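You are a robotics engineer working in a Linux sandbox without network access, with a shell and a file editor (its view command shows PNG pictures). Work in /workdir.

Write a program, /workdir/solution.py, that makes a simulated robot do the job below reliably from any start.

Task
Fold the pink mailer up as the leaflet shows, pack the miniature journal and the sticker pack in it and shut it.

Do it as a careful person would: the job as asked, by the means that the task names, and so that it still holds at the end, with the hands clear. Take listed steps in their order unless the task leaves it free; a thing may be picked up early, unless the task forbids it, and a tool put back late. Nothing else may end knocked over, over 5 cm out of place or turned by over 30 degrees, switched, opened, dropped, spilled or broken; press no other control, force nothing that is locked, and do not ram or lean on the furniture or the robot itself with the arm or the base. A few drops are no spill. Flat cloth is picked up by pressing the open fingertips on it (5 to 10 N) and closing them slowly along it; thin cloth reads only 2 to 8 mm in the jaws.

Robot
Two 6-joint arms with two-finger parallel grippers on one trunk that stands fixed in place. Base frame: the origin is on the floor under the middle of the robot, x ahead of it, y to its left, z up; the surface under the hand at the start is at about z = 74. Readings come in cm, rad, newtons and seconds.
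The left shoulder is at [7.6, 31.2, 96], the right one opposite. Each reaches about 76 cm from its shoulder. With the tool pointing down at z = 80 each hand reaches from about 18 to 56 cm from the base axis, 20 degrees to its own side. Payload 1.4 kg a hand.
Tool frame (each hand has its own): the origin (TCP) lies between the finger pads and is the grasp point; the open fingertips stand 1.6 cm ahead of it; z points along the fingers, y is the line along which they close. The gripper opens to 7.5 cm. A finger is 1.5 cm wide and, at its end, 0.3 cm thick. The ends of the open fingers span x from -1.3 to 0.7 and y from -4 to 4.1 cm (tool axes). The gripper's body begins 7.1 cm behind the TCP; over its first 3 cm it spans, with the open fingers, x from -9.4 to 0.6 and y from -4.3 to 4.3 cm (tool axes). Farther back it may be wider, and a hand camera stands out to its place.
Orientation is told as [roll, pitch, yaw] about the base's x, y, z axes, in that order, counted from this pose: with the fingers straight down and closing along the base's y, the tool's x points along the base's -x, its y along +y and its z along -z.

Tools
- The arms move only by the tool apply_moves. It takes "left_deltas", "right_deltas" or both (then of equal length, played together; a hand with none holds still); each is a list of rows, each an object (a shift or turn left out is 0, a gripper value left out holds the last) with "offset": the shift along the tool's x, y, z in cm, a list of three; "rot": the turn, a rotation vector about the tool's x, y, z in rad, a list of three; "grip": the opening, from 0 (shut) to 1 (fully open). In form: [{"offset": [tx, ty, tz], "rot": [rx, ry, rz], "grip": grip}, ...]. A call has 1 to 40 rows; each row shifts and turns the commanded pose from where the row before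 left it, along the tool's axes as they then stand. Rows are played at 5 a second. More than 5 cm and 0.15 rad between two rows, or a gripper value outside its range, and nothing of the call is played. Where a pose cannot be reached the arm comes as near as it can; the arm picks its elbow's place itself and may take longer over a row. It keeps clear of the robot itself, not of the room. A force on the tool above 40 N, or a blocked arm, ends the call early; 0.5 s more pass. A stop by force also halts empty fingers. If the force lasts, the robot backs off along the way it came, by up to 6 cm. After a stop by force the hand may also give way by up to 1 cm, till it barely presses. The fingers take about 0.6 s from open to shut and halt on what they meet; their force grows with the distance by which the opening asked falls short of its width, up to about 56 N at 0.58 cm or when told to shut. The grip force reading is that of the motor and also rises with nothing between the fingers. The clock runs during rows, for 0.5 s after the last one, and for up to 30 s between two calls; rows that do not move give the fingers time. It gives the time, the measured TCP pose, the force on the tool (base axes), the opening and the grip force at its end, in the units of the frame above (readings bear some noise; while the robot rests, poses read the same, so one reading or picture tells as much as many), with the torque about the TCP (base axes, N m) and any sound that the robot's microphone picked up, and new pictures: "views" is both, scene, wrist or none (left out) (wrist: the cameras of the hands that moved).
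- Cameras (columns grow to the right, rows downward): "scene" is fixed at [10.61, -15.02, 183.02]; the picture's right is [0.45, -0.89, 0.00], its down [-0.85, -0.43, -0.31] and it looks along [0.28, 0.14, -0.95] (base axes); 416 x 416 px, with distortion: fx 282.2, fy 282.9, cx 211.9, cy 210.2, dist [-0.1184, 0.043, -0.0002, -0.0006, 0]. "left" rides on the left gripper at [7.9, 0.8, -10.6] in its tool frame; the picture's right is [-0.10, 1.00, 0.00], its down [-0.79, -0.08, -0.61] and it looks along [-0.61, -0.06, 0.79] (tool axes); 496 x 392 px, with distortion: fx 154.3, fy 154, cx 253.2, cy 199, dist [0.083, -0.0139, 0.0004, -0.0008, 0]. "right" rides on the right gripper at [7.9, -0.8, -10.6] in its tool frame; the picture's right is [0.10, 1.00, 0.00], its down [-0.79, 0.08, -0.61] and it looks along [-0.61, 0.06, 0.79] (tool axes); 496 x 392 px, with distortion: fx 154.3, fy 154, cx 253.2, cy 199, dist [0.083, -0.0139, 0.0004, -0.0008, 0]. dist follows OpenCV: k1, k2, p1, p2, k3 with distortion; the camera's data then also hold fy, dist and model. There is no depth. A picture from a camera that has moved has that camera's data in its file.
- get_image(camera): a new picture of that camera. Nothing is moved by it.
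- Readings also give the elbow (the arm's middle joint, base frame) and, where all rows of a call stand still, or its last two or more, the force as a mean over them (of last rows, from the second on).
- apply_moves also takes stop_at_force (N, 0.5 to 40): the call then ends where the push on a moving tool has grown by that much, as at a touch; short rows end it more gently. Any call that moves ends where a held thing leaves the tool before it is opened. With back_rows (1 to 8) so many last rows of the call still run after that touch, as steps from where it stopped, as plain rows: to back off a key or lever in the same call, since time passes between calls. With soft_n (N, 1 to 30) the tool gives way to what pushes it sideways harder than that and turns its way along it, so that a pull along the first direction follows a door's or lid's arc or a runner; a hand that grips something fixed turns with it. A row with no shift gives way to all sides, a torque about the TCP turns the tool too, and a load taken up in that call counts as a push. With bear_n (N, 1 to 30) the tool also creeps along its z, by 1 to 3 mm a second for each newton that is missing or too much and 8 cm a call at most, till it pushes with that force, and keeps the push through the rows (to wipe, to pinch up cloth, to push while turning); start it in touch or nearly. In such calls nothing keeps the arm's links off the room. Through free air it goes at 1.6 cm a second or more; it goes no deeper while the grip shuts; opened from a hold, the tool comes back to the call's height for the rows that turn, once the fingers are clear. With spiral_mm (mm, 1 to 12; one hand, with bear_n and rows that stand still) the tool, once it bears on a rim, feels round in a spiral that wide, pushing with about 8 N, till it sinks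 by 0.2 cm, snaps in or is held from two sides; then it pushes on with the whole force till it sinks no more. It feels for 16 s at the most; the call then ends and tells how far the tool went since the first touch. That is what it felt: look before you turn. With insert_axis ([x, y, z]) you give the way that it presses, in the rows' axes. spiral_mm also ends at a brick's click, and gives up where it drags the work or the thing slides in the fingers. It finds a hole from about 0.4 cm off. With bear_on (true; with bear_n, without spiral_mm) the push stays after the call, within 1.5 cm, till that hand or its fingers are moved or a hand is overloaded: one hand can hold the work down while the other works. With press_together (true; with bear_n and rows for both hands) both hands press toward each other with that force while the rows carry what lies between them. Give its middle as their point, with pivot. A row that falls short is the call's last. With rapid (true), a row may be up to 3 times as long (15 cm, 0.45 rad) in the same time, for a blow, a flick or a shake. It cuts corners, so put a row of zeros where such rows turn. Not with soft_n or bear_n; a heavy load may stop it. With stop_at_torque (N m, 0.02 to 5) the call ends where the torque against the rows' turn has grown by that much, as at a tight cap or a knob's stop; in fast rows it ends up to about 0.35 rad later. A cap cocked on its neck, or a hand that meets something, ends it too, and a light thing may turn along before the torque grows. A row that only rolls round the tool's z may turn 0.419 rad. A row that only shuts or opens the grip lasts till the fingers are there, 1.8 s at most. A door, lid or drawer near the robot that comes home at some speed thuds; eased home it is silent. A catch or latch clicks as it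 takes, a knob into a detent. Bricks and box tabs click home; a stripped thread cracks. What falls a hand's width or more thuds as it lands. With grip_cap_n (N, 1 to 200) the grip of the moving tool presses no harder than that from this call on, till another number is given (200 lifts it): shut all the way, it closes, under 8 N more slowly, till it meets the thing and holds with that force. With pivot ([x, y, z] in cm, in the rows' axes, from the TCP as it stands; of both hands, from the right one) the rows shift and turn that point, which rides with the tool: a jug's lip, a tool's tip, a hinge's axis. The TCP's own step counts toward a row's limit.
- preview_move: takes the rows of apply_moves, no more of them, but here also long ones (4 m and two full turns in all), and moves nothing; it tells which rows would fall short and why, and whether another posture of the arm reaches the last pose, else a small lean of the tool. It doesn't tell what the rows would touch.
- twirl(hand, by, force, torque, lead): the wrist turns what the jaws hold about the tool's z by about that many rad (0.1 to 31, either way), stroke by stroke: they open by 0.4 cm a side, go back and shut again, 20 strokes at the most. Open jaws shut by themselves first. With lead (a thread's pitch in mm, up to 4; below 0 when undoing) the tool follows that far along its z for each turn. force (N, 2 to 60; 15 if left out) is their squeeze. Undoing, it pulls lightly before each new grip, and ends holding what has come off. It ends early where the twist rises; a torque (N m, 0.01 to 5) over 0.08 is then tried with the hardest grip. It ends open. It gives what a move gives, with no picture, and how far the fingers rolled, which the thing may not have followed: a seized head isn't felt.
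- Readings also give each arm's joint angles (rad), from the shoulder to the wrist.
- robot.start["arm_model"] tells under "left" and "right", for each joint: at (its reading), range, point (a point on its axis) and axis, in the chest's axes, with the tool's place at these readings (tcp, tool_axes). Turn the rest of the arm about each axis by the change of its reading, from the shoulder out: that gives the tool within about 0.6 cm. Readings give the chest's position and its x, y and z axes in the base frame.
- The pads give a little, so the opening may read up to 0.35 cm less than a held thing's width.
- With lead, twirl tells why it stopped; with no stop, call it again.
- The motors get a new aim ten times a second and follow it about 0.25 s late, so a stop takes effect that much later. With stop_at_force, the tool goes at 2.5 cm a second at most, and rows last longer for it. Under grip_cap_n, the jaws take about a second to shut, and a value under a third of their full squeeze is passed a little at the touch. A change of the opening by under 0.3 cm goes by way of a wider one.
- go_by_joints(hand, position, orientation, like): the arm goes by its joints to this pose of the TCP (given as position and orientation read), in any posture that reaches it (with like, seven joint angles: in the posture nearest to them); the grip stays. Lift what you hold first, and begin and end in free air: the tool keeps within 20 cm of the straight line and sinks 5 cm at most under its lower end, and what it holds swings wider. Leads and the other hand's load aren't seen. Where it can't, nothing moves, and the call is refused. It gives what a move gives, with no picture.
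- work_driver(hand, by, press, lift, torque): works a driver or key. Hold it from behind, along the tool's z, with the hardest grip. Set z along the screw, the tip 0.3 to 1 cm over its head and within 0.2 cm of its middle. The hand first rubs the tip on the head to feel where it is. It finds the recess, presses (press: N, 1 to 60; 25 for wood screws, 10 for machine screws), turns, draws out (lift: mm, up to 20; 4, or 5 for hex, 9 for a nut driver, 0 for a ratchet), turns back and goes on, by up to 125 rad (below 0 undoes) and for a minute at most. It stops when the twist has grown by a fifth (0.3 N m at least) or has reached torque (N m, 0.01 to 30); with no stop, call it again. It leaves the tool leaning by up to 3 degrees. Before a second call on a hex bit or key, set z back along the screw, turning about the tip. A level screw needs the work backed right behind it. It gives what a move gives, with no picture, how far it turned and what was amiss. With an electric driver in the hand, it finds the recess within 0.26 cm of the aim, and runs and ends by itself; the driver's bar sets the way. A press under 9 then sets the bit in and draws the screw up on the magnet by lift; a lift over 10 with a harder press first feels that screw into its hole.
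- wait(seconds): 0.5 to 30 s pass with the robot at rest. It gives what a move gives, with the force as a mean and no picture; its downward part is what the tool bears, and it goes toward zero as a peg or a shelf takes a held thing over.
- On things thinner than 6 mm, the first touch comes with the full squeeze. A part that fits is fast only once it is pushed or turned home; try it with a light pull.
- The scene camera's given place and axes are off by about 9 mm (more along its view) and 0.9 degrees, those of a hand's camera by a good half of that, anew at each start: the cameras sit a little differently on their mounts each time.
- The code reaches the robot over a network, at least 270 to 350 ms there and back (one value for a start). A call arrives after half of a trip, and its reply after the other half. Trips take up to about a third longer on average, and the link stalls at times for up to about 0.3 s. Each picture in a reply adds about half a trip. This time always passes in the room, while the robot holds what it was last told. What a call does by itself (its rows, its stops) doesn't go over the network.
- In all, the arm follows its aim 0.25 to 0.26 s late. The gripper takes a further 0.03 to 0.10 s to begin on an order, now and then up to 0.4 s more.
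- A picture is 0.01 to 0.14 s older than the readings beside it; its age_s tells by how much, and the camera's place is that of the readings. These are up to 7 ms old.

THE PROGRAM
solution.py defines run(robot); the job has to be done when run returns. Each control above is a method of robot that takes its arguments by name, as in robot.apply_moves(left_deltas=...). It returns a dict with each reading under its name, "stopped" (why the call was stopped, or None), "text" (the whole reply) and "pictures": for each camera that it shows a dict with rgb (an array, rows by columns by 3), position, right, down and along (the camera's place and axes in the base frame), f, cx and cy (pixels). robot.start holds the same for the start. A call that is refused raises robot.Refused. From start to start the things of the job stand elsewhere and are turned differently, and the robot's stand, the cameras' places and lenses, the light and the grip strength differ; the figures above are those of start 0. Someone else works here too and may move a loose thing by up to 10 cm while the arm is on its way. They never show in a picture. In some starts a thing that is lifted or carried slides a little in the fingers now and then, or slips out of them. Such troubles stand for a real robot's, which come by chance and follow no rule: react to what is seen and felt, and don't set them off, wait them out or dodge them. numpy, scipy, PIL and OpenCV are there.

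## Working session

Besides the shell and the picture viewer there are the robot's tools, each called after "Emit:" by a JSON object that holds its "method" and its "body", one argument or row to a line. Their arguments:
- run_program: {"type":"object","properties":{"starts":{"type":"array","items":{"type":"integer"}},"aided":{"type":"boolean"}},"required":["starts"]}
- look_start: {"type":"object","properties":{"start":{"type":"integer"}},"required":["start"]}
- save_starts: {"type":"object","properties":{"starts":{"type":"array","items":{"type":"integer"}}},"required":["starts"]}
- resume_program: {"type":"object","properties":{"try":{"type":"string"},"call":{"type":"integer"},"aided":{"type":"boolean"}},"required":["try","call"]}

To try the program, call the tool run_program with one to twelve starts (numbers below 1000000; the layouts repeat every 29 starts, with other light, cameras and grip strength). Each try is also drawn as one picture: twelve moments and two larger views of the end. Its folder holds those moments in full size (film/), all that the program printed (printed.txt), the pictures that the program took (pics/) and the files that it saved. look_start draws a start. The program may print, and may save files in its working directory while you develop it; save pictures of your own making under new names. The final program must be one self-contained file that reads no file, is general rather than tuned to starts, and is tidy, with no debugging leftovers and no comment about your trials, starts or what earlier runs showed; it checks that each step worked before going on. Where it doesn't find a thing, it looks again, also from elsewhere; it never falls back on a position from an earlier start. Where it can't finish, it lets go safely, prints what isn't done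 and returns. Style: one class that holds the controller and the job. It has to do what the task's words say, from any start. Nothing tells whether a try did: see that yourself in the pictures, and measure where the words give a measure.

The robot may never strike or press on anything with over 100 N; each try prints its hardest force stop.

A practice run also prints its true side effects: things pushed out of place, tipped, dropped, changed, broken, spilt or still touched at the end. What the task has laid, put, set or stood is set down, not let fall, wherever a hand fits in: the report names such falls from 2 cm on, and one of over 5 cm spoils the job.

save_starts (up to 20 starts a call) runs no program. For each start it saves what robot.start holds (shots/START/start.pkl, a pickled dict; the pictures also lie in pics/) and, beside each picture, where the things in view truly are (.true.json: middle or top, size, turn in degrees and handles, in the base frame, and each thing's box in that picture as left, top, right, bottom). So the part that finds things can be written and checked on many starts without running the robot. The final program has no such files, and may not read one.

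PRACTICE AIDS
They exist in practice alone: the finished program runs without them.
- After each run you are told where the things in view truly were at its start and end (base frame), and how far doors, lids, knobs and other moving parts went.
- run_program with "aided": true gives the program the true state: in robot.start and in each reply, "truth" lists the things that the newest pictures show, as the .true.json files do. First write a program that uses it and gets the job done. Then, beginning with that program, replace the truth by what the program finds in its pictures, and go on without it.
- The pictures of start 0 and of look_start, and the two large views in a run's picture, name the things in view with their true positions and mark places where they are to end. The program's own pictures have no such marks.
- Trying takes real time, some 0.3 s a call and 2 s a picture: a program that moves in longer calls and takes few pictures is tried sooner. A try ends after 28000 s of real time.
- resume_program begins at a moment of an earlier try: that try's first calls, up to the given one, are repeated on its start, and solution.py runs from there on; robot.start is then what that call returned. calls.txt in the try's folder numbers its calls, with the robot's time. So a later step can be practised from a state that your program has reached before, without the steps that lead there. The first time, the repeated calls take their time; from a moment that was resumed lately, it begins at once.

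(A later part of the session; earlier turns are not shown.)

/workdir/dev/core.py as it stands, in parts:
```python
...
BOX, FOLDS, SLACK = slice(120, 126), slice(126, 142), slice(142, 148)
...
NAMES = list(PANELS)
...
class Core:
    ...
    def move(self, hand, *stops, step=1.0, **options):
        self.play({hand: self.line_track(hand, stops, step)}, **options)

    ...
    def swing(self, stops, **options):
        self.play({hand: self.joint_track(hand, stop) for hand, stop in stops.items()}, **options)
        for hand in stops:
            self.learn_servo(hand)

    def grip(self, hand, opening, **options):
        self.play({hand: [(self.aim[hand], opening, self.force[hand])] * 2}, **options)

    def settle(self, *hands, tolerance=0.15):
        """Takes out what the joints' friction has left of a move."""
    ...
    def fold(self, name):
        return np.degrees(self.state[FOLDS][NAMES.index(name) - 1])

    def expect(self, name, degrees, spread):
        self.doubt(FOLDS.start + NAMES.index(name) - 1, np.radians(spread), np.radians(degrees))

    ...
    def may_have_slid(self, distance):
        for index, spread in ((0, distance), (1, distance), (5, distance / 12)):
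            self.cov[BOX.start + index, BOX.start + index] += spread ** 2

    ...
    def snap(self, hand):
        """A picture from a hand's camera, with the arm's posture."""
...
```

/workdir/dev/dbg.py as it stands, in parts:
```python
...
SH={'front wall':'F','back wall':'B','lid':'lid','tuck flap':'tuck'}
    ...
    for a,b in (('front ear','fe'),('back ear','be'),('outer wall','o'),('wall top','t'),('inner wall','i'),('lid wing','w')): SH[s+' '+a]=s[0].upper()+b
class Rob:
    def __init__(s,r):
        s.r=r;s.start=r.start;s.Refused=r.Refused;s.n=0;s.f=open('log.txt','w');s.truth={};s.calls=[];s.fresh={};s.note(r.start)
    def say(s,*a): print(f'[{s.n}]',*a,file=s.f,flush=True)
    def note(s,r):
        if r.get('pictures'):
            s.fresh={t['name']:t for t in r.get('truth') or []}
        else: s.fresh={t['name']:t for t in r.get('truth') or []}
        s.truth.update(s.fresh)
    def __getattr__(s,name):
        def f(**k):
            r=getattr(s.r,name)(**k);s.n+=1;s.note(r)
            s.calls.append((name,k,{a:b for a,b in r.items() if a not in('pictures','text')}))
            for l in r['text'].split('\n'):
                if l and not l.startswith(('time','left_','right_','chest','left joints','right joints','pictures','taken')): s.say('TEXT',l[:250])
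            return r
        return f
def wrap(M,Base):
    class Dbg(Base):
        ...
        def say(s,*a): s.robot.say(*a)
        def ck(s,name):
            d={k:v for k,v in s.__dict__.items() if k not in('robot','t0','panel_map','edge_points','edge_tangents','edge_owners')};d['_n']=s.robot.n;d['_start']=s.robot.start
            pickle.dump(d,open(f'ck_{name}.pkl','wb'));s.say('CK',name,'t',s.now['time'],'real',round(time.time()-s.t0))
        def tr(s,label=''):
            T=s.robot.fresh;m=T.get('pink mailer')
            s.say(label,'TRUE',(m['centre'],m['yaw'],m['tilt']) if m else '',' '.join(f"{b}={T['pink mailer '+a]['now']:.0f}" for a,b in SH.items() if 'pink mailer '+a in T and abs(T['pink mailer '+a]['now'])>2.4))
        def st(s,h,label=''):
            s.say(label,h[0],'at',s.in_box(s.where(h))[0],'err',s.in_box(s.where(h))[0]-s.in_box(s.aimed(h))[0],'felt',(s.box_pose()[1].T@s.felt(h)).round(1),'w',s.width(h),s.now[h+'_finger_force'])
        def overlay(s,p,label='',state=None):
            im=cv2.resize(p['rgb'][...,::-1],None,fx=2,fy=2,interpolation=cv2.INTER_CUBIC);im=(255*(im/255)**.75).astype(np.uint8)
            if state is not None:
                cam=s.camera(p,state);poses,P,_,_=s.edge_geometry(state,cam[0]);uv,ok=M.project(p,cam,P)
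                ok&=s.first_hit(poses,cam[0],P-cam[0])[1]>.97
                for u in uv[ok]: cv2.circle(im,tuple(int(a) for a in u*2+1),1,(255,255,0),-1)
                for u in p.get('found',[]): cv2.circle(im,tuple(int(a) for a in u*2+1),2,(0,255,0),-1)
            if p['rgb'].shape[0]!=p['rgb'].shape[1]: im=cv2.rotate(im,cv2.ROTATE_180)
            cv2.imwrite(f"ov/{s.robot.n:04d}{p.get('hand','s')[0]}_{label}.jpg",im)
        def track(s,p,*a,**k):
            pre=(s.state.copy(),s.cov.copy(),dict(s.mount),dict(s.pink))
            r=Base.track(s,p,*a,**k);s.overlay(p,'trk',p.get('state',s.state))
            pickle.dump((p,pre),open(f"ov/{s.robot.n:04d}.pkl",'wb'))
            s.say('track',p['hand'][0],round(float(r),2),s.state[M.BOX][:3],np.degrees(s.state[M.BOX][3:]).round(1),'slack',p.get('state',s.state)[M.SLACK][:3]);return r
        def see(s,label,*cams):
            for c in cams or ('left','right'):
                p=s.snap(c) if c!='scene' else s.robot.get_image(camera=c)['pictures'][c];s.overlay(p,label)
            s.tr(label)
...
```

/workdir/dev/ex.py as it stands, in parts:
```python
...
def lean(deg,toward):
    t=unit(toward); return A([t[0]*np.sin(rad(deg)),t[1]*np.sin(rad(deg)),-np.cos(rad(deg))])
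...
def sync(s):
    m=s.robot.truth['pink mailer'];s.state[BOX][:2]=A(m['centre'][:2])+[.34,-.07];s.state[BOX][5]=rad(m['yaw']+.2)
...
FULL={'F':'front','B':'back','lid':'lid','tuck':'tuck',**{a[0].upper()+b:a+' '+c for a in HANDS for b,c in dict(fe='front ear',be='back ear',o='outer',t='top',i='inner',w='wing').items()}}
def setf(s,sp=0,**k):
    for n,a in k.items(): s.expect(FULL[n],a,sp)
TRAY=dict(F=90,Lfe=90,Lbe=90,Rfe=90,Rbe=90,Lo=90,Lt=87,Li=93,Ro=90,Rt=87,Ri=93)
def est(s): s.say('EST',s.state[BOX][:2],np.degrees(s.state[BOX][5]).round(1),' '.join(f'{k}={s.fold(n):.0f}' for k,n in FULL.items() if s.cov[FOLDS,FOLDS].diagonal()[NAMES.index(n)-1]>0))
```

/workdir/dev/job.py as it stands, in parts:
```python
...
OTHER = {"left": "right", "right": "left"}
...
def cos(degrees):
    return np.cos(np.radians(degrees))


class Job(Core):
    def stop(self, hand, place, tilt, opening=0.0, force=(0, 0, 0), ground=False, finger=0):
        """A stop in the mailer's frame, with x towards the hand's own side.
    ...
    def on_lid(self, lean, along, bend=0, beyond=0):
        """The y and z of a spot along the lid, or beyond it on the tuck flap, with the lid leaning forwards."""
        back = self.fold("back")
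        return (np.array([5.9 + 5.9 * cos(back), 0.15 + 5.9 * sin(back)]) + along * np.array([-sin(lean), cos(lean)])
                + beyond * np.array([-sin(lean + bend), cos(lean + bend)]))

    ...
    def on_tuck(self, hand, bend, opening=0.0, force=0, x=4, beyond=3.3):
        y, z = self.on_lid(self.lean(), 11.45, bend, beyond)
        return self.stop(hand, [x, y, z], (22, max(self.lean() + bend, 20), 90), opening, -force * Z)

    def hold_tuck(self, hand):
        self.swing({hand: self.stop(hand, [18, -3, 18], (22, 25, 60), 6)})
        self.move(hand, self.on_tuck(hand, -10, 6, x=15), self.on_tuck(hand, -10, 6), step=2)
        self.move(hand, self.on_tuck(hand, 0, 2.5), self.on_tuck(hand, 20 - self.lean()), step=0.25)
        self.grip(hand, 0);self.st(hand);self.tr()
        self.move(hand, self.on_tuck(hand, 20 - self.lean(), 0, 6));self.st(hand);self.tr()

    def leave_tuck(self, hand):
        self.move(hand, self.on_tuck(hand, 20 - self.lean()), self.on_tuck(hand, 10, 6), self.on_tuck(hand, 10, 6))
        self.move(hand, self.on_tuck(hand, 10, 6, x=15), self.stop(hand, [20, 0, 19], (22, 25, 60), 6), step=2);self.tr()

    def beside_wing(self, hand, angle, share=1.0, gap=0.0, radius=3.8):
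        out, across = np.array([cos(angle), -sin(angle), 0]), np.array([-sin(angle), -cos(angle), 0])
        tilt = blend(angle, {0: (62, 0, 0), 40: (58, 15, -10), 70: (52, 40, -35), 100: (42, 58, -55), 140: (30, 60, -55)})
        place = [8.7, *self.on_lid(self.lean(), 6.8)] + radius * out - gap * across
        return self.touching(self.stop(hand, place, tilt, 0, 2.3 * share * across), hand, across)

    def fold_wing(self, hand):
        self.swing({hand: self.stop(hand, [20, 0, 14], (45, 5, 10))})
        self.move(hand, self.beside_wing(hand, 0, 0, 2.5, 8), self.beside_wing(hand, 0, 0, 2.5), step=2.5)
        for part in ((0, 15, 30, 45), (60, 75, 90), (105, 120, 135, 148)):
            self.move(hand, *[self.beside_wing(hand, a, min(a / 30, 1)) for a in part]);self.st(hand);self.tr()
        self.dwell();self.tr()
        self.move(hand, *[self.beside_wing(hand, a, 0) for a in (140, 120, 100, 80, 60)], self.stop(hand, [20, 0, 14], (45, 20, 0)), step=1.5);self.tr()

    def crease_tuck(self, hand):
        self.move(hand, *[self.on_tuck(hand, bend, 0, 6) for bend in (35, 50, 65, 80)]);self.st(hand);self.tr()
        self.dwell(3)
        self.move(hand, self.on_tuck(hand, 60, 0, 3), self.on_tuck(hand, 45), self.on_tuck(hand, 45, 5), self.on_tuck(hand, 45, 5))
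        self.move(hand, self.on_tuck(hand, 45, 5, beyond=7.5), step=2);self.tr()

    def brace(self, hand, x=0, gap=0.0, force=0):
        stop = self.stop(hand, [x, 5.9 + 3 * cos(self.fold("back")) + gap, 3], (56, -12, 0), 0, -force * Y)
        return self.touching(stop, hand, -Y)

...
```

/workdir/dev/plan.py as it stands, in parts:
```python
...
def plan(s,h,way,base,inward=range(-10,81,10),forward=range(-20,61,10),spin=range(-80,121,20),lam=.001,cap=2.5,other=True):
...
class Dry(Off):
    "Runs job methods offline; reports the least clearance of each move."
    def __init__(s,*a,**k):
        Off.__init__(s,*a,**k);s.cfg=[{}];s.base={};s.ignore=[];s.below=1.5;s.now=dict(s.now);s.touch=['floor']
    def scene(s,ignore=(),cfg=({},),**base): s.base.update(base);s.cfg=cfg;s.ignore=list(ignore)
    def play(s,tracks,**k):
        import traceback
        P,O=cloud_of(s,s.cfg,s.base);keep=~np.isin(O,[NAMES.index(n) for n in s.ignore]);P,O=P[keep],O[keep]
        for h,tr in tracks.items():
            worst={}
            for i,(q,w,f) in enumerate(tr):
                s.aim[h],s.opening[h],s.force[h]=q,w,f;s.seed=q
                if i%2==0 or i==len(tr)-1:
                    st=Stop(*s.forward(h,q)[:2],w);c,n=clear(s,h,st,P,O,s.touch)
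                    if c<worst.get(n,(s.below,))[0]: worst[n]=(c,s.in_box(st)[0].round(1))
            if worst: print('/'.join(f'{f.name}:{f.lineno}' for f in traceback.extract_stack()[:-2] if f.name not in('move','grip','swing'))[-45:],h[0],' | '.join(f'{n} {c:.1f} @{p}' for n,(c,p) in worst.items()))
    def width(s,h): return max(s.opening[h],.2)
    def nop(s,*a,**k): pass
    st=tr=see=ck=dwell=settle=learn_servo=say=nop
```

View /workdir/runs/067_start1/film.png

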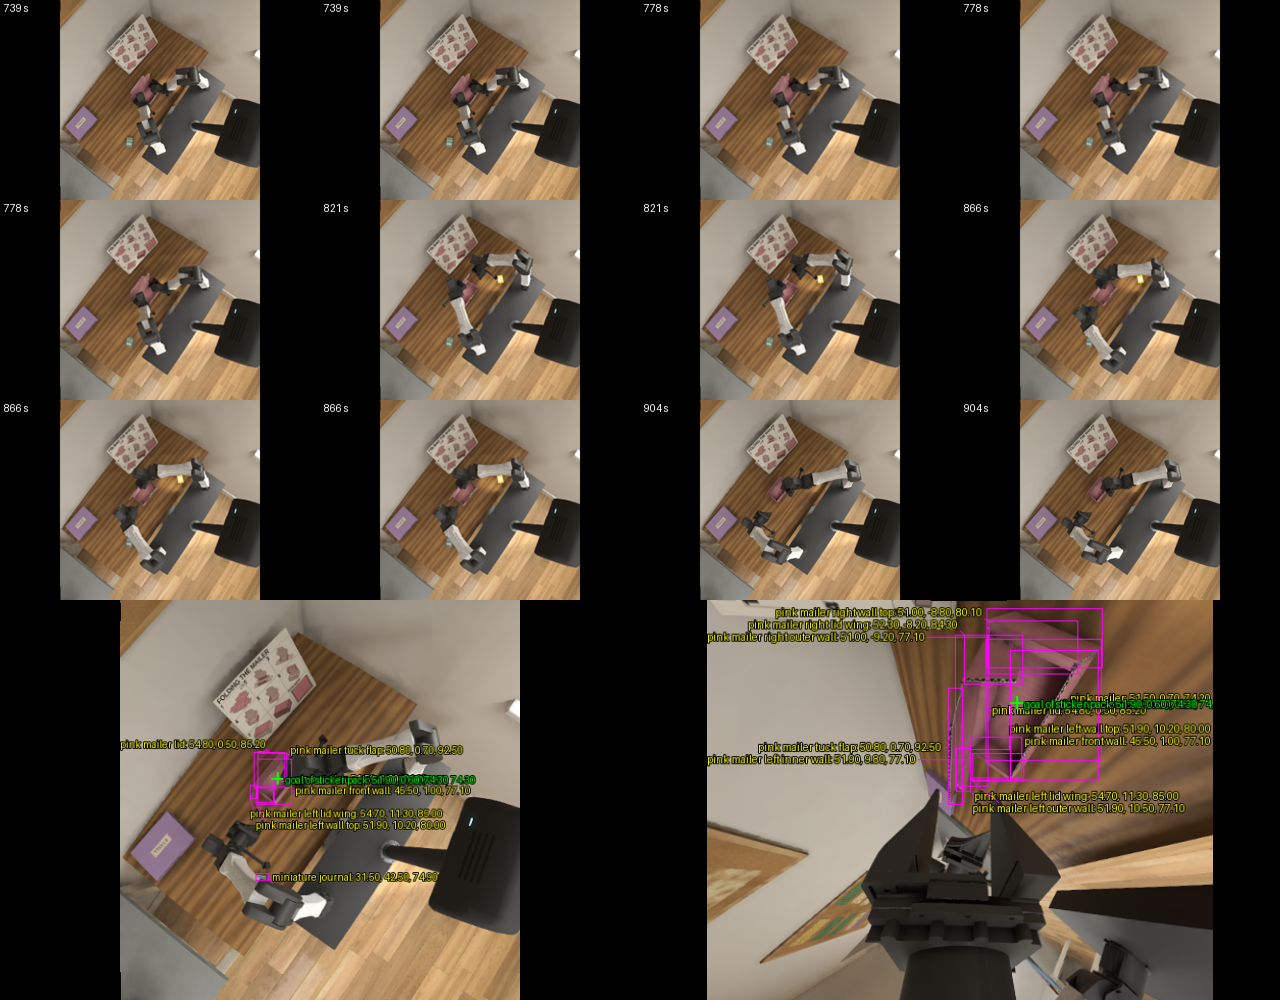

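```bash
cd /workdir; dev/V 2 0.9 '032'
```

```text
(no output)
```

View /workdir/view/a.png

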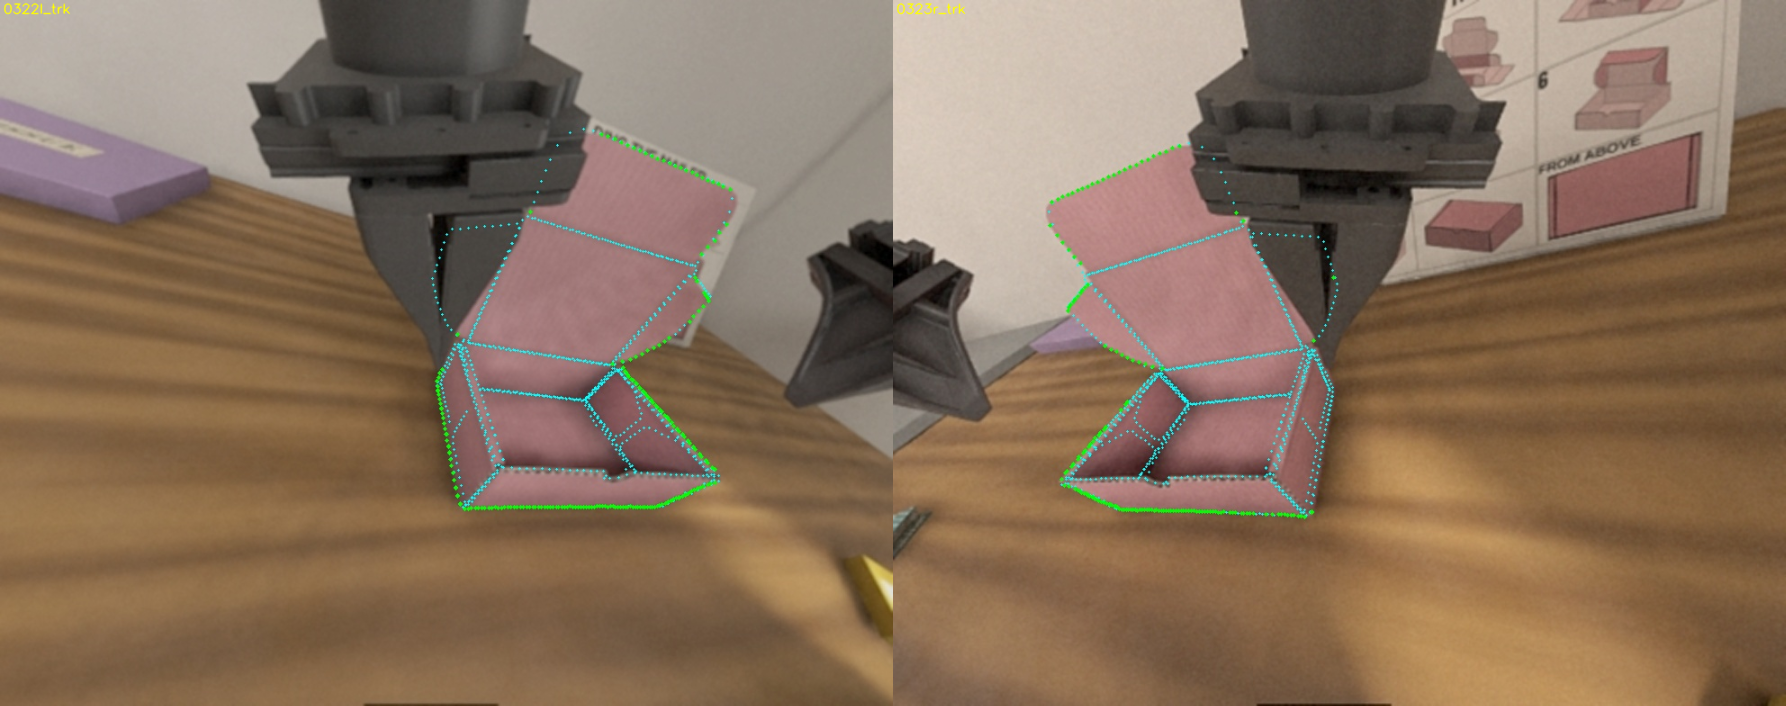

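```bash
cd /workdir; python3 - <<'E'
import re
s=open('dev/job.py').read()
old=s[s.index("    def hold_tuck"):s.index("    def leave_tuck")]
new='''    def hold_tuck(self, hand):
        self.swing({hand: self.stop(hand, [18, -3, 18], (22, 25, 60), 6)})
        self.move(hand, self.on_tuck(hand, -10, 6, x=15), self.on_tuck(hand, -10, 6), step=2)
        self.expect("back", 88, 2), self.expect("lid", 13, 4), self.expect("tuck", 9, 2)
        self.move(hand, self.on_tuck(hand, -25, 2.5), self.on_tuck(hand, 9), step=0.25)
        self.grip(hand, 0);self.st(hand);self.tr()
        self.state[BOX][[0, 1, 5]] = 41, 0, -np.pi / 2
        self.move(hand, self.on_tuck(hand, 9), self.on_tuck(hand, 9, 0, 6), step=0.5);self.st(hand);self.tr()
        self.look(OTHER[hand], 1.5)

    def look(self, hand, slid):
        self.swing({hand: self.stop(hand, [15, -3, 12], (20, 10, 0))})
        self.may_have_slid(slid)
        self.track(self.snap(hand), (24, 12, 7, 4, 3));self.est();self.tr()

'''
s=s.replace(old,new)
s=s.replace('''self.stop(hand, [20, 0, 19], (22, 25, 60), 6), step=2);self.tr()
''','''self.stop(hand, [20, 0, 19], (22, 25, 60), 6), step=2)
        self.expect("back", 87, 2), self.expect("lid", 3, 4), self.expect("tuck", 1, 2)
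        self.look(hand, 1)
''')
s=s.replace('''self.stop(hand, [20, 0, 14], (45, 20, 0)), step=1.5);self.tr()
''','''self.stop(hand, [20, 0, 14], (45, 20, 0)), step=1.5);self.tr()
        self.expect(hand + " wing", 88, 10)
''')
open('dev/job.py','w').write(s)
s=open('dev/dbg.py').read()
s=s.replace("        def overlay(","""        def est(s): s.say('EST',s.state[M.BOX][:2],np.degrees(s.state[M.BOX][5]).round(1),' '.join(f'{k}={s.fold(n):.0f}' for k,n in FULL.items() if s.cov[M.FOLDS,M.FOLDS].diagonal()[M.NAMES.index(n)-1]>0))
        def overlay(""")
s=s.replace("class Rob:","FULL={'F':'front','B':'back','lid':'lid','tuck':'tuck',**{a[0].upper()+b:a+' '+c for a in ('left','right') for b,c in dict(fe='front ear',be='back ear',o='outer',t='top',i='inner',w='wing').items()}}\nclass Rob:")
open('dev/dbg.py','w').write(s)
s=open('dev/plan.py').read()
s=s.replace("st=tr=see=","st=tr=est=track=snap=see=")
open('dev/plan.py','w').write(s)
E
dev/X 066_start1 free <<'E'
def exp(s):
    setf(s,**TRAY);setf(s,3,B=86);setf(s,4,lid=0,Lw=0,Rw=0);setf(s,2,tuck=0)
    s.look('left',1)
    s.hold_tuck('left');s.ck('tuck');s.fold_wing('right');s.leave_tuck('left');s.ck('wing1')
    s.hold_tuck('right');s.fold_wing('left');s.ck('wing2')
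    s.move('left',s.stop('left',[20,8,8],(56,-5,0)),s.brace('left',12,2.5),s.brace('left',0,1),step=2);s.move('left',s.brace('left'));s.settle('left');s.st('left');s.tr();s.ck('braced')
    s.crease_tuck('right');s.st('left');s.ck('creased');s.see('creased')
E
cat /tmp/p.py
```

```text
import sys;sys.path.insert(0,'/workdir/dev')
from plan import *
from ex import setf,TRAY
exec(open('/tmp/e.py').read())
s=Dry(41,0,-90);s.sounds=[]
s.scene(['tuck','left wing','right wing'],B=86,**TRAY)
s.swing({h:s.stop(h,[15,-3,12],(20,10,0)) for h in HANDS});print('--')
exp(s);print('--')
s.scene(['tuck'],Lw=90,Rw=90)
s.move('left',s.stop('left',[20,8,8],(56,-5,0)),s.brace('left',12,2.5),s.brace('left',0,1),s.brace('left'))
for k in ((-4,45,20),(-4,70,20),(5,90,20),(25,97,25),(45,105,32),(56,111,38),(71,108,45)):
  s.scene(['tuck'],lid=k[0]+4,tuck=k[1]);st=s.round_corner('right',*k);print(k,st.opening);s.move('right',st)
```

Emit:
{"method": "resume_program", "body": {
  "try": "066_start1",
  "call": 321,
  "aided": true
}}

```text
start 1: the program ran to its end; ended at 904 s after 34 calls; force stops 0; side effects: mailer flap is still touched; picture: runs/068_start1/film.png
truly, at the start (base frame, cm): pink mailer middle [37.6, -0.7, 74.1], turned -84.0 degrees; miniature journal middle [31.5, 42.5, 74.9], turned 28.0 degrees; pink mailer inside top [38.0, -0.7, 74.3], turned -84.0 degrees; sticker pack middle [26.7, -28.2, 74.8], turned 44.0 degrees; pink mailer right front ear middle [30.2, -13.7, 74.1], turned to -0.0 degrees (shut 90.0, open 0.0); pink mailer left inner wall middle [35.6, 18.5, 74.1], turned to 0.0 degrees (shut 90.0, open 0.0); pink mailer left wall top middle [35.9, 15.3, 74.1], turned to 0.0 degrees (shut 90.0, open 0.0); pink mailer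 left outer wall middle [36.2, 12.0, 74.1], turned to -0.0 degrees (shut 90.0, open 0.0); pink mailer right outer wall middle [38.9, -13.4, 74.1], turned to -0.0 degrees (shut 90.0, open 0.0); pink mailer right wall top middle [39.2, -16.7, 74.1], turned to 0.0 degrees (shut 90.0, open 0.0); pink mailer right inner wall middle [39.6, -19.9, 74.1], turned to 0.0 degrees (shut 90.0, open 0.0); pink mailer left front ear middle [27.6, 10.4, 74.1], turned to -0.0 degrees (shut 90.0, open 0.0); pink mailer left back ear middle [45.0, 12.2, 74.1], turned to 0.0 degrees (shut 90.0, open 0.0); pink mailer front wall middle [28.8, -1.6, 74.1], turned to 0.0 degrees (shut 90.0, open 0.0); pink mailer right back ear middle [47.5, -11.8, 74.1], turned to 0.0 degrees (shut 90.0, open 0.0); pink mailer left lid wing middle [54.0, 11.9, 74.1], turned to 0.0 degrees (shut 90.0, open 0.0)
truly, at the end (base frame, cm): pink mailer middle [42.2, -0.7, 74.1], turned -94.0 degrees; miniature journal middle [31.5, 42.5, 74.9], turned 28.0 degrees; pink mailer inside top [42.6, -0.7, 74.3], turned -94.0 degrees; sticker pack middle [26.7, -28.2, 74.8], turned 44.0 degrees; pink mailer tuck flap middle [44.1, -0.8, 93.6], turned to 4.1 degrees (shut 90.0, open 0.0); pink mailer lid middle [46.4, -0.9, 85.6], turned to 14.0 degrees (shut 90.0, open 0.0); pink mailer right lid wing middle [44.5, -11.3, 85.3], turned to 37.9 degrees (shut 90.0, open 0.0); pink mailer left lid wing middle [44.9, 8.2, 85.1], turned to 81.0 degrees (shut 90.0, open 0.0); pink mailer left wall top middle [42.8, 8.8, 80.1], turned to 84.0 degrees (shut 90.0, open 0.0); pink mailer right wall top middle [41.6, -10.2, 80.1], turned to 87.8 degrees (shut 90.0, open 0.0); pink mailer left outer wall middle [42.8, 9.1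, 77.1], turned to 89.6 degrees (shut 90.0, open 0.0); pink mailer left front ear middle [39.5, 9.0, 77.0], turned to 89.5 degrees (shut 90.0, open 0.0); pink mailer left inner wall middle [42.7, 8.4, 77.2], turned to 95.2 degrees (shut 90.0, open 0.0); pink mailer right inner wall middle [41.6, -9.8, 77.2], turned to 91.5 degrees (shut 90.0, open 0.0); pink mailer right outer wall middle [41.6, -10.5, 77.1], turned to 89.5 degrees (shut 90.0, open 0.0); pink mailer back wall middle [48.0, -1.0, 77.1], turned to 91.3 degrees (shut 90.0, open 0.0)
truly, parts that move: pink mailer right front ear turns from 90 (shut) to 0 (open) degrees: -0 at the start, -0 to -0 on the way, -0 at the end; pink mailer left inner wall turns from 90 (shut) to 0 (open) degrees: 0 at the start, 0 to 95.2 on the way, 95.2 at the end; pink mailer left wall top turns from 90 (shut) to 0 (open) degrees: 0 at the start, 0 to 84.2 on the way, 84 at the end; pink mailer left outer wall turns from 90 (shut) to 0 (open) degrees: -0 at the start, -0 to 89.6 on the way, 89.6 at the end; pink mailer right outer wall turns from 90 (shut) to 0 (open) degrees: -0 at the start, -0 to 89.5 on the way, 89.5 at the end; pink mailer right wall top turns from 90 (shut) to 0 (open) degrees: 0 at the start, 0 to 88 on the way, 87.8 at the end; pink mailer right inner wall turns from 90 (shut) to 0 (open) degrees: 0 at the start, 0 to 91.5 on the way, 91.5 at the end; pink mailer left front ear turns from 90 (shut) to 0 (open) degrees: -0 at the start, -0 to 89.5 on the way, 89.5 at the end
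```

```bash
cd /workdir; sed -i 's/cut -c1-420/sed -E "s\/ (F|Lbe|Lfe|Lo|Lt|Li|Rbe|Rfe|Ro|Rt|Ri)=(8[4-9]|9[0-5])\\b\/\/g" | cut -c1-420/' dev/L; dev/L
```

```text
/workdir/runs/068_start1
[323] track l 0.78 [42.09  0.03 73.96] [ -0.    0.3 -90.7] slack [0.   0.   0.02]
[323] EST [42.09  0.03] -90.7 B=86 lid=-2 tuck=-3 Lw=-0 Rw=-3
[323]  TRUE ([41.7, 0.1, 74.1], -91.0, 0) Lw=5
[327]  l at [-3.83  2.9  20.61] err [0.17 0.1  0.23] felt [-0.   0.  -0.5] w 0.2 56.7
[327]  TRUE ([41.7, 0.0, 74.5], -91.0, 3) B=86 lid=12 tuck=9 Lw=5
[328]  l at [-4.02  2.54 19.9 ] err [-0.02 -0.25 -0.48] felt [-0.4 -0.4 -4.6] w 0.2 57.1
[328]  TRUE ([41.1, 0.2, 74.2], -89.0, 0) B=90 lid=14 tuck=5 Lw=5
[330] track r 0.57 [41.31  1.02 73.91] [ -0.    0.3 -89.1] slack [-0.   -0.    0.03]
[330] EST [41.31  1.02] -89.1 B=89 lid=14 tuck=8 Lw=5 Rw=-2
[330]  TRUE ([41.1, 0.2, 74.1], -89.0, 0) B=90 lid=14 tuck=5 Lw=5
[330] CK tuck t 830.1 real 18
[333]  r at [11.9   2.83 13.42] err [0.09 0.56 0.75] felt [-2.4 -2.8 -1.9] w 0.0 43.7
[333]  TRUE ([41.0, 0.2, 74.1], -90.0, 0) B=91 lid=17 Lw=5 Rw=20
[334]  r at [10.41  2.47 13.59] err [1.25 1.73 0.91] felt [-8.1 -0.2 -2.7] w 0.0 42.9
[334]  TRUE ([40.8, 0.4, 74.1], -90.0, 0) B=91 lid=18 tuck=-3 Lw=5 Rw=34
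[335]  r at [ 7.99  4.42 13.57] err [2.38 2.1  0.89] felt [-9.1  2.6 -3.7] w 0.0 43.9
[335]  TRUE ([41.4, 2.2, 74.3], -88.0, 1) B=91 lid=16 Lw=5 Rw=67
[336]  TRUE ([41.5, 2.3, 74.3], -88.0, 1) B=91 lid=16 Lw=5 Rw=68
[337]  TRUE ([40.3, 1.0, 74.1], -90.0, 0) B=91 lid=15 Lw=5 Rw=38
[341] track l 0.76 [40.49  1.11 73.93] [ -0.1   0.4 -88.3] slack [ 0.   -0.   -0.02]
[341] EST [40.49  1.11] -88.3 B=85 lid=16 tuck=2 Lw=5 Rw=97
[341]  TRUE ([40.1, 1.1, 74.1], -88.0, 0) B=91 lid=6 Lw=5 Rw=38
[341] CK wing1 t 863.5 real 52
[345]  r at [ 4.1   3.12 20.6 ] err [0.1  0.32 0.21] felt [-0.3 -0.3 -0.4] w 0.2 57.0
[345]  TRUE ([42.0, 1.4, 74.5], -90.0, 3) B=91 lid=11 tuck=5 Lw=5 Rw=38
[346]  r at [ 4.34  2.77 19.91] err [ 0.34 -0.03 -0.48] felt [-0.  -0.7 -4.5] w 0.2 56.9
[346]  TRUE ([41.6, 0.0, 74.2], -91.0, 0) B=91 lid=13 tuck=5 Lw=5 Rw=38
[348] track l 0.76 [41.98  0.07 73.96] [ -0.1   0.4 -91.4] slack [-0.   -0.   -0.06]
[348] EST [41.98  0.07] -91.4 B=88 lid=19 tuck=10 Lw=5 Rw=97
[348]  TRUE ([41.6, 0.0, 74.2], -91.0, 0) B=91 lid=13 tuck=5 Lw=5 Rw=38
[351]  l at [-11.7    1.31  12.78] err [ 0.1  -0.63  0.2 ] felt [ 2.7  0.6 -0.6] w 0.0 43.1
[351]  TRUE ([41.5, -0.1, 74.1], -91.0, 0) B=91 lid=15 Lw=46 Rw=38
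[352]  l at [-8.97 -0.69 12.01] err [ 0.19 -1.11 -0.56] felt [3.2 2.5 0.2] w 0.0 44.2
[352]  TRUE ([41.6, -0.1, 74.1], -91.0, 0) B=91 lid=15 Lw=94 Rw=38
[353]  l at [-5.43  1.51 12.58] err [ 0.18 -0.49  0.01] felt [ 2.4  4.1 -1.3] w 0.0 43.7
[353]  TRUE ([42.1, -0.6, 74.1], -93.0, 0) B=91 lid=14 tuck=4 Lw=138 Rw=38
[354]  TRUE ([42.2, -0.7, 74.2], -94.0, 0) B=91 lid=14 tuck=4 Lw=138 Rw=38
[355]  TRUE ([42.2, -0.7, 74.1], -94.0, 0) B=91 lid=14 tuck=4 Lw=81 Rw=38
[355] CK wing2 t 904.1 real 88
[355] EXC Trouble('the left hand cannot reach [51.5 11.8 76.9]') ['exp:8', 'move:325', 'line_track:307']
[355] END t 904.1 real 88
```

```bash
cd /workdir; dev/V 2 0.9 '0330' '0341' '0348' '0323'
```

```text
(no output)
```

View /workdir/view/a.png

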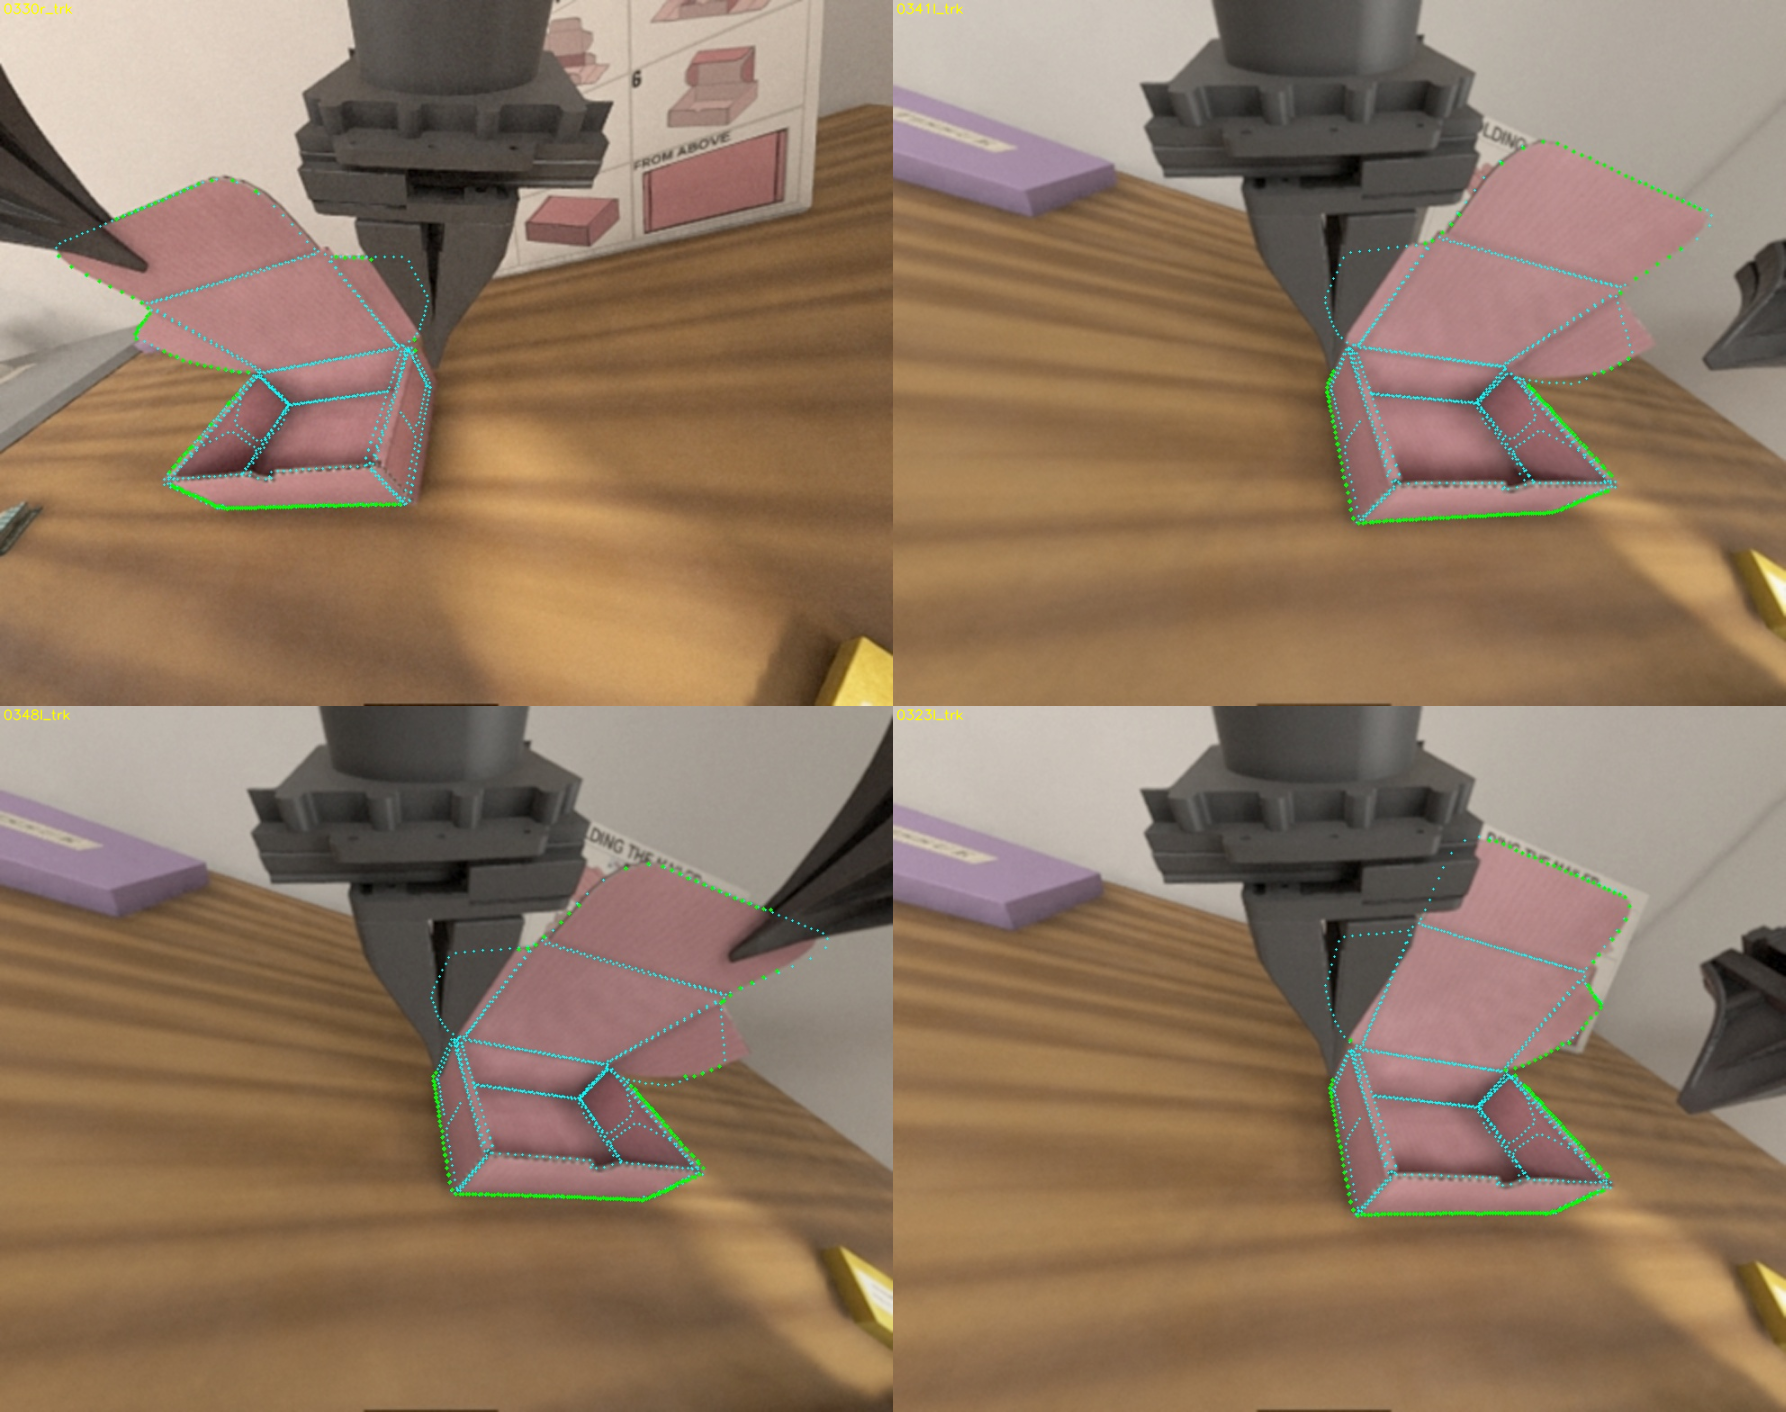

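```bash
cd /workdir; python3 - <<'E'
s=open('dev/job.py').read()
s=s.replace('''        self.state[BOX][[0, 1, 5]] = 41, 0, -np.pi / 2
        self.move(hand, self.on_tuck(hand, 9), self.on_tuck(hand, 9, 0, 6)''','''        self.state[BOX][[0, 1, 5]] = 39, 0, -np.pi / 2
        self.move(hand, self.on_tuck(hand, 9), self.on_tuck(hand, 9, 0, 8)''')
s=s.replace('self.on_lid(self.lean(), 6.8)]','self.on_lid(self.lean() + 2 * cos(angle), 6.8)]').replace("(105, 120, 135, 148)","(105, 120, 135, 152)").replace("gap=0.0, radius=3.8","gap=0.0, radius=4.0")
open('dev/job.py','w').write(s)
s=open('dev/ex.py').read()
s+='''
def cheat(s):
    "after each look, take the truth"
    old=s.look
    def look(*a,**k):
        old(*a,**k);sync(s)
        for a,b in dbg.SH.items():
            t=s.robot.fresh.get('pink mailer '+a)
            if t: s.state[FOLDS][NAMES.index(FULL[b])-1]=rad(t['now'])
    s.look=look
'''
open('dev/ex.py','w').write(s)
E
cat > /tmp/e.py <<'E'
def exp(s):
    setf(s,**TRAY);setf(s,3,B=88);setf(s,4,lid=3,Lw=5,Rw=88);setf(s,2,tuck=0)
    if hasattr(s,'overlay'): cheat(s);sync(s)
    s.look('left',1)
    s.hold_tuck('right');s.fold_wing('left');s.look('left',1);s.ck('wing2')
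    s.move('left',s.stop('left',[20,8,8],(56,-5,0)),s.brace('left',12,2.5),s.brace('left',0,1),step=2);s.move('left',s.brace('left'));s.settle('left');s.st('left');s.tr();s.ck('braced')
    s.crease_tuck('right');s.st('left');s.ck('creased');s.see('creased')
E
sed -i 's/Dry(41,0/Dry(44,0/; /^s.move(.left.,s.stop/d' /tmp/p.py; python3 /tmp/p.py; dev/X 067_start1 wing1 < /tmp/e.py
```

```text
--
<module>:8/exp:5/fold_wing:288 l lid:tip 1.4 @[-5.3  4.9 12.8]
<module>:8/exp:6 l table 1.4 @[-5.1  8.4  3. ] | back:tip 1.0 @[-0.   7.8  3. ]
<module>:8/exp:6 l back:tip 0.1 @[-0.   6.8  3. ]
--
(-4, 45, 20) 2.773208882733835
(-4, 70, 20) 3.744225441076768
(5, 90, 20) 3.830521867517307
<module>:11 r lid:tip 0.8 @[ 0.   3.6 18. ]
(25, 97, 25) 3.698285399425657
<module>:11 r lid:tip 0.2 @[ 0.   0.1 15.5]
(45, 105, 32) 3.7280539830961437
<module>:11 r lid:tip 0.2 @[ 0.  -2.1 12.2]
(56, 111, 38) 3.7213404482377777
<module>:11 r lid:tip 0.3 @[ 0.  -2.7 10.2]
(71, 108, 45) 3.9947986089717773
<module>:11 r lid:tip 0.5 @[ 0.  -3.4  7.7]
```

Emit:
{"method": "resume_program", "body": {
  "try": "067_start1",
  "call": 337,
  "aided": true
}}

```text
start 1: the program ran to its end; ended at 905 s after 18 calls; force stops 0; side effects: mailer flap is still touched; picture: runs/069_start1/film.png
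truly, at the start (base frame, cm): pink mailer middle [37.6, -0.7, 74.1], turned -84.0 degrees; miniature journal middle [31.5, 42.5, 74.9], turned 28.0 degrees; pink mailer inside top [38.0, -0.7, 74.3], turned -84.0 degrees; sticker pack middle [26.7, -28.2, 74.8], turned 44.0 degrees; pink mailer right front ear middle [30.2, -13.7, 74.1], turned to -0.0 degrees (shut 90.0, open 0.0); pink mailer left inner wall middle [35.6, 18.5, 74.1], turned to 0.0 degrees (shut 90.0, open 0.0); pink mailer left wall top middle [35.9, 15.3, 74.1], turned to 0.0 degrees (shut 90.0, open 0.0); pink mailer left outer wall middle [36.2, 12.0, 74.1], turned to -0.0 degrees (shut 90.0, open 0.0); pink mailer right outer wall middle [38.9, -13.4, 74.1], turned to -0.0 degrees (shut 90.0, open 0.0); pink mailer right wall top middle [39.2, -16.7, 74.1], turned to 0.0 degrees (shut 90.0, open 0.0); pink mailer right inner wall middle [39.6, -19.9, 74.1], turned to 0.0 degrees (shut 90.0, open 0.0); pink mailer left front ear middle [27.6, 10.4, 74.1], turned to -0.0 degrees (shut 90.0, open 0.0); pink mailer left back ear middle [45.0, 12.2, 74.1], turned to 0.0 degrees (shut 90.0, open 0.0); pink mailer front wall middle [28.8, -1.6, 74.1], turned to 0.0 degrees (shut 90.0, open 0.0); pink mailer right back ear middle [47.5, -11.8, 74.1], turned to 0.0 degrees (shut 90.0, open 0.0); pink mailer left lid wing middle [54.0, 11.9, 74.1], turned to 0.0 degrees (shut 90.0, open 0.0)
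truly, at the end (base frame, cm): pink mailer middle [40.0, -0.4, 74.1], turned -93.0 degrees; miniature journal middle [31.5, 42.5, 74.9], turned 28.0 degrees; pink mailer inside top [40.4, -0.4, 74.3], turned -93.0 degrees; sticker pack middle [26.7, -28.2, 74.8], turned 44.0 degrees; pink mailer tuck flap middle [41.5, -0.5, 93.4], turned to 1.7 degrees (shut 90.0, open 0.0); pink mailer left lid wing middle [42.4, 7.8, 85.0], turned to 102.0 degrees (shut 90.0, open 0.0); pink mailer left wall top middle [40.5, 9.1, 80.1], turned to 84.6 degrees (shut 90.0, open 0.0); pink mailer lid middle [44.1, -0.6, 85.5], turned to 16.1 degrees (shut 90.0, open 0.0); pink mailer right lid wing middle [41.5, -9.2, 85.0], turned to 87.9 degrees (shut 90.0, open 0.0); pink mailer left front ear middle [37.2, 9.3, 77.0], turned to 89.5 degrees (shut 90.0, open 0.0); pink mailer left outer wall middle [40.5, 9.5, 77.1], turned to 89.6 degrees (shut 90.0, open 0.0); pink mailer left inner wall middle [40.5, 8.7, 77.2], turned to 94.6 degrees (shut 90.0, open 0.0); pink mailer right wall top middle [39.5, -9.9, 80.1], turned to 87.8 degrees (shut 90.0, open 0.0); pink mailer right inner wall middle [39.5, -9.5, 77.2], turned to 91.5 degrees (shut 90.0, open 0.0); pink mailer front wall middle [34.1, -0.1, 77.1], turned to 89.4 degrees (shut 90.0, open 0.0); pink mailer right outer wall middle [39.5, -10.2, 77.1], turned to 89.5 degrees (shut 90.0, open 0.0)
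truly, parts that move: pink mailer right front ear turns from 90 (shut) to 0 (open) degrees: -0 at the start, -0 to -0 on the way, -0 at the end; pink mailer left inner wall turns from 90 (shut) to 0 (open) degrees: 0 at the start, 0 to 95.2 on the way, 94.6 at the end; pink mailer left wall top turns from 90 (shut) to 0 (open) degrees: 0 at the start, 0 to 84.6 on the way, 84.6 at the end; pink mailer left outer wall turns from 90 (shut) to 0 (open) degrees: -0 at the start, -0 to 89.6 on the way, 89.6 at the end; pink mailer right outer wall turns from 90 (shut) to 0 (open) degrees: -0 at the start, -0 to 89.5 on the way, 89.5 at the end; pink mailer right wall top turns from 90 (shut) to 0 (open) degrees: 0 at the start, 0 to 88 on the way, 87.8 at the end; pink mailer right inner wall turns from 90 (shut) to 0 (open) degrees: 0 at the start, 0 to 91.5 on the way, 91.5 at the end; pink mailer left front ear turns from 90 (shut) to 0 (open) degrees: -0 at the start, -0 to 89.5 on the way, 89.5 at the end
```

```bash
cd /workdir; dev/L
```

```text
/workdir/runs/069_start1
[339] track l 0.83 [44.38  0.27 73.99] [ -0.1   0.4 -89.2] slack [-0.   -0.    0.07]
[339] EST [44.38  0.27] -89.2 B=86 lid=7 tuck=-1 Lw=5 Rw=88
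[339]  TRUE ([44.0, 0.3, 74.1], -89.0, 0) lid=3 Lw=5 Rw=88
[343]  r at [ 4.12  3.29 20.79] err [0.12 0.49 0.39] felt [-0.6  0.  -1.1] w 0.21 56.8
[343]  TRUE ([45.1, 0.3, 74.5], -90.0, 3) B=88 lid=11 tuck=8 Lw=5 Rw=88
[344]  r at [ 4.53  2.64 19.99] err [ 0.53 -0.16 -0.4 ] felt [-0.4 -0.5 -7. ] w 0.21 57.5
[344]  TRUE ([40.0, -0.4, 74.2], -93.0, 0) B=91 lid=15 tuck=3 Lw=5 Rw=88
[346] track l 0.8 [40.33 -0.35 74.01] [ -0.1   0.4 -92.9] slack [-0.    0.   -0.03]
[346] EST [40.33 -0.35] -92.9 B=88 lid=20 tuck=8 Lw=5 Rw=88
[346]  TRUE ([40.0, -0.4, 74.2], -93.0, 0) lid=15 tuck=3 Lw=5 Rw=88
[349]  l at [-11.82   1.67  12.96] err [ 0.13 -0.27  0.33] felt [ 2.3 -0.2 -0.9] w 0.0 43.8
[349]  TRUE ([40.0, -0.4, 74.1], -93.0, 0) B=91 lid=17 Lw=41 Rw=88
[350]  l at [-8.92 -0.41 12.13] err [ 0.24 -0.93 -0.54] felt [2.1 1.6 0.7] w 0.0 43.6
[350]  TRUE ([40.0, -0.4, 74.1], -93.0, 0) B=91 lid=17 Lw=98 Rw=88
[351]  l at [-5.14  2.19 12.58] err [ 0.16 -0.41 -0.13] felt [ 1.1  2.8 -0.1] w 0.0 44.1
[351]  TRUE ([40.0, -0.4, 74.1], -93.0, 0) B=91 lid=16 Lw=172 Rw=88
[352]  TRUE ([40.0, -0.4, 74.1], -93.0, 0) B=91 lid=16 Lw=172 Rw=88
[353]  TRUE ([40.0, -0.4, 74.1], -93.0, 0) B=91 lid=16 Lw=102 Rw=88
[355] track l 0.66 [40.46 -0.67 73.94] [ -0.1   0.4 -93. ] slack [-0.    0.    0.22]
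[355] EST [40.46 -0.67] -93.0 B=89 lid=15 tuck=3 Lw=88 Rw=87
[355]  TRUE ([40.0, -0.4, 74.1], -93.0, 0) lid=16 Lw=102 Rw=88
[355] EXC AttributeError("Can't get local object 'cheat.<locals>.look'") ['exp:7', 'ck:39']
[355] END t 904.6 real 49
```

```bash
cd /workdir; sed -i "s/if k not in('robot','t0',/if k not in('robot','t0','look',/" dev/dbg.py; sed -i 's/(105, 120, 135, 152)/(105, 120, 130, 140)/' dev/job.py
```

```text
(no output)
```

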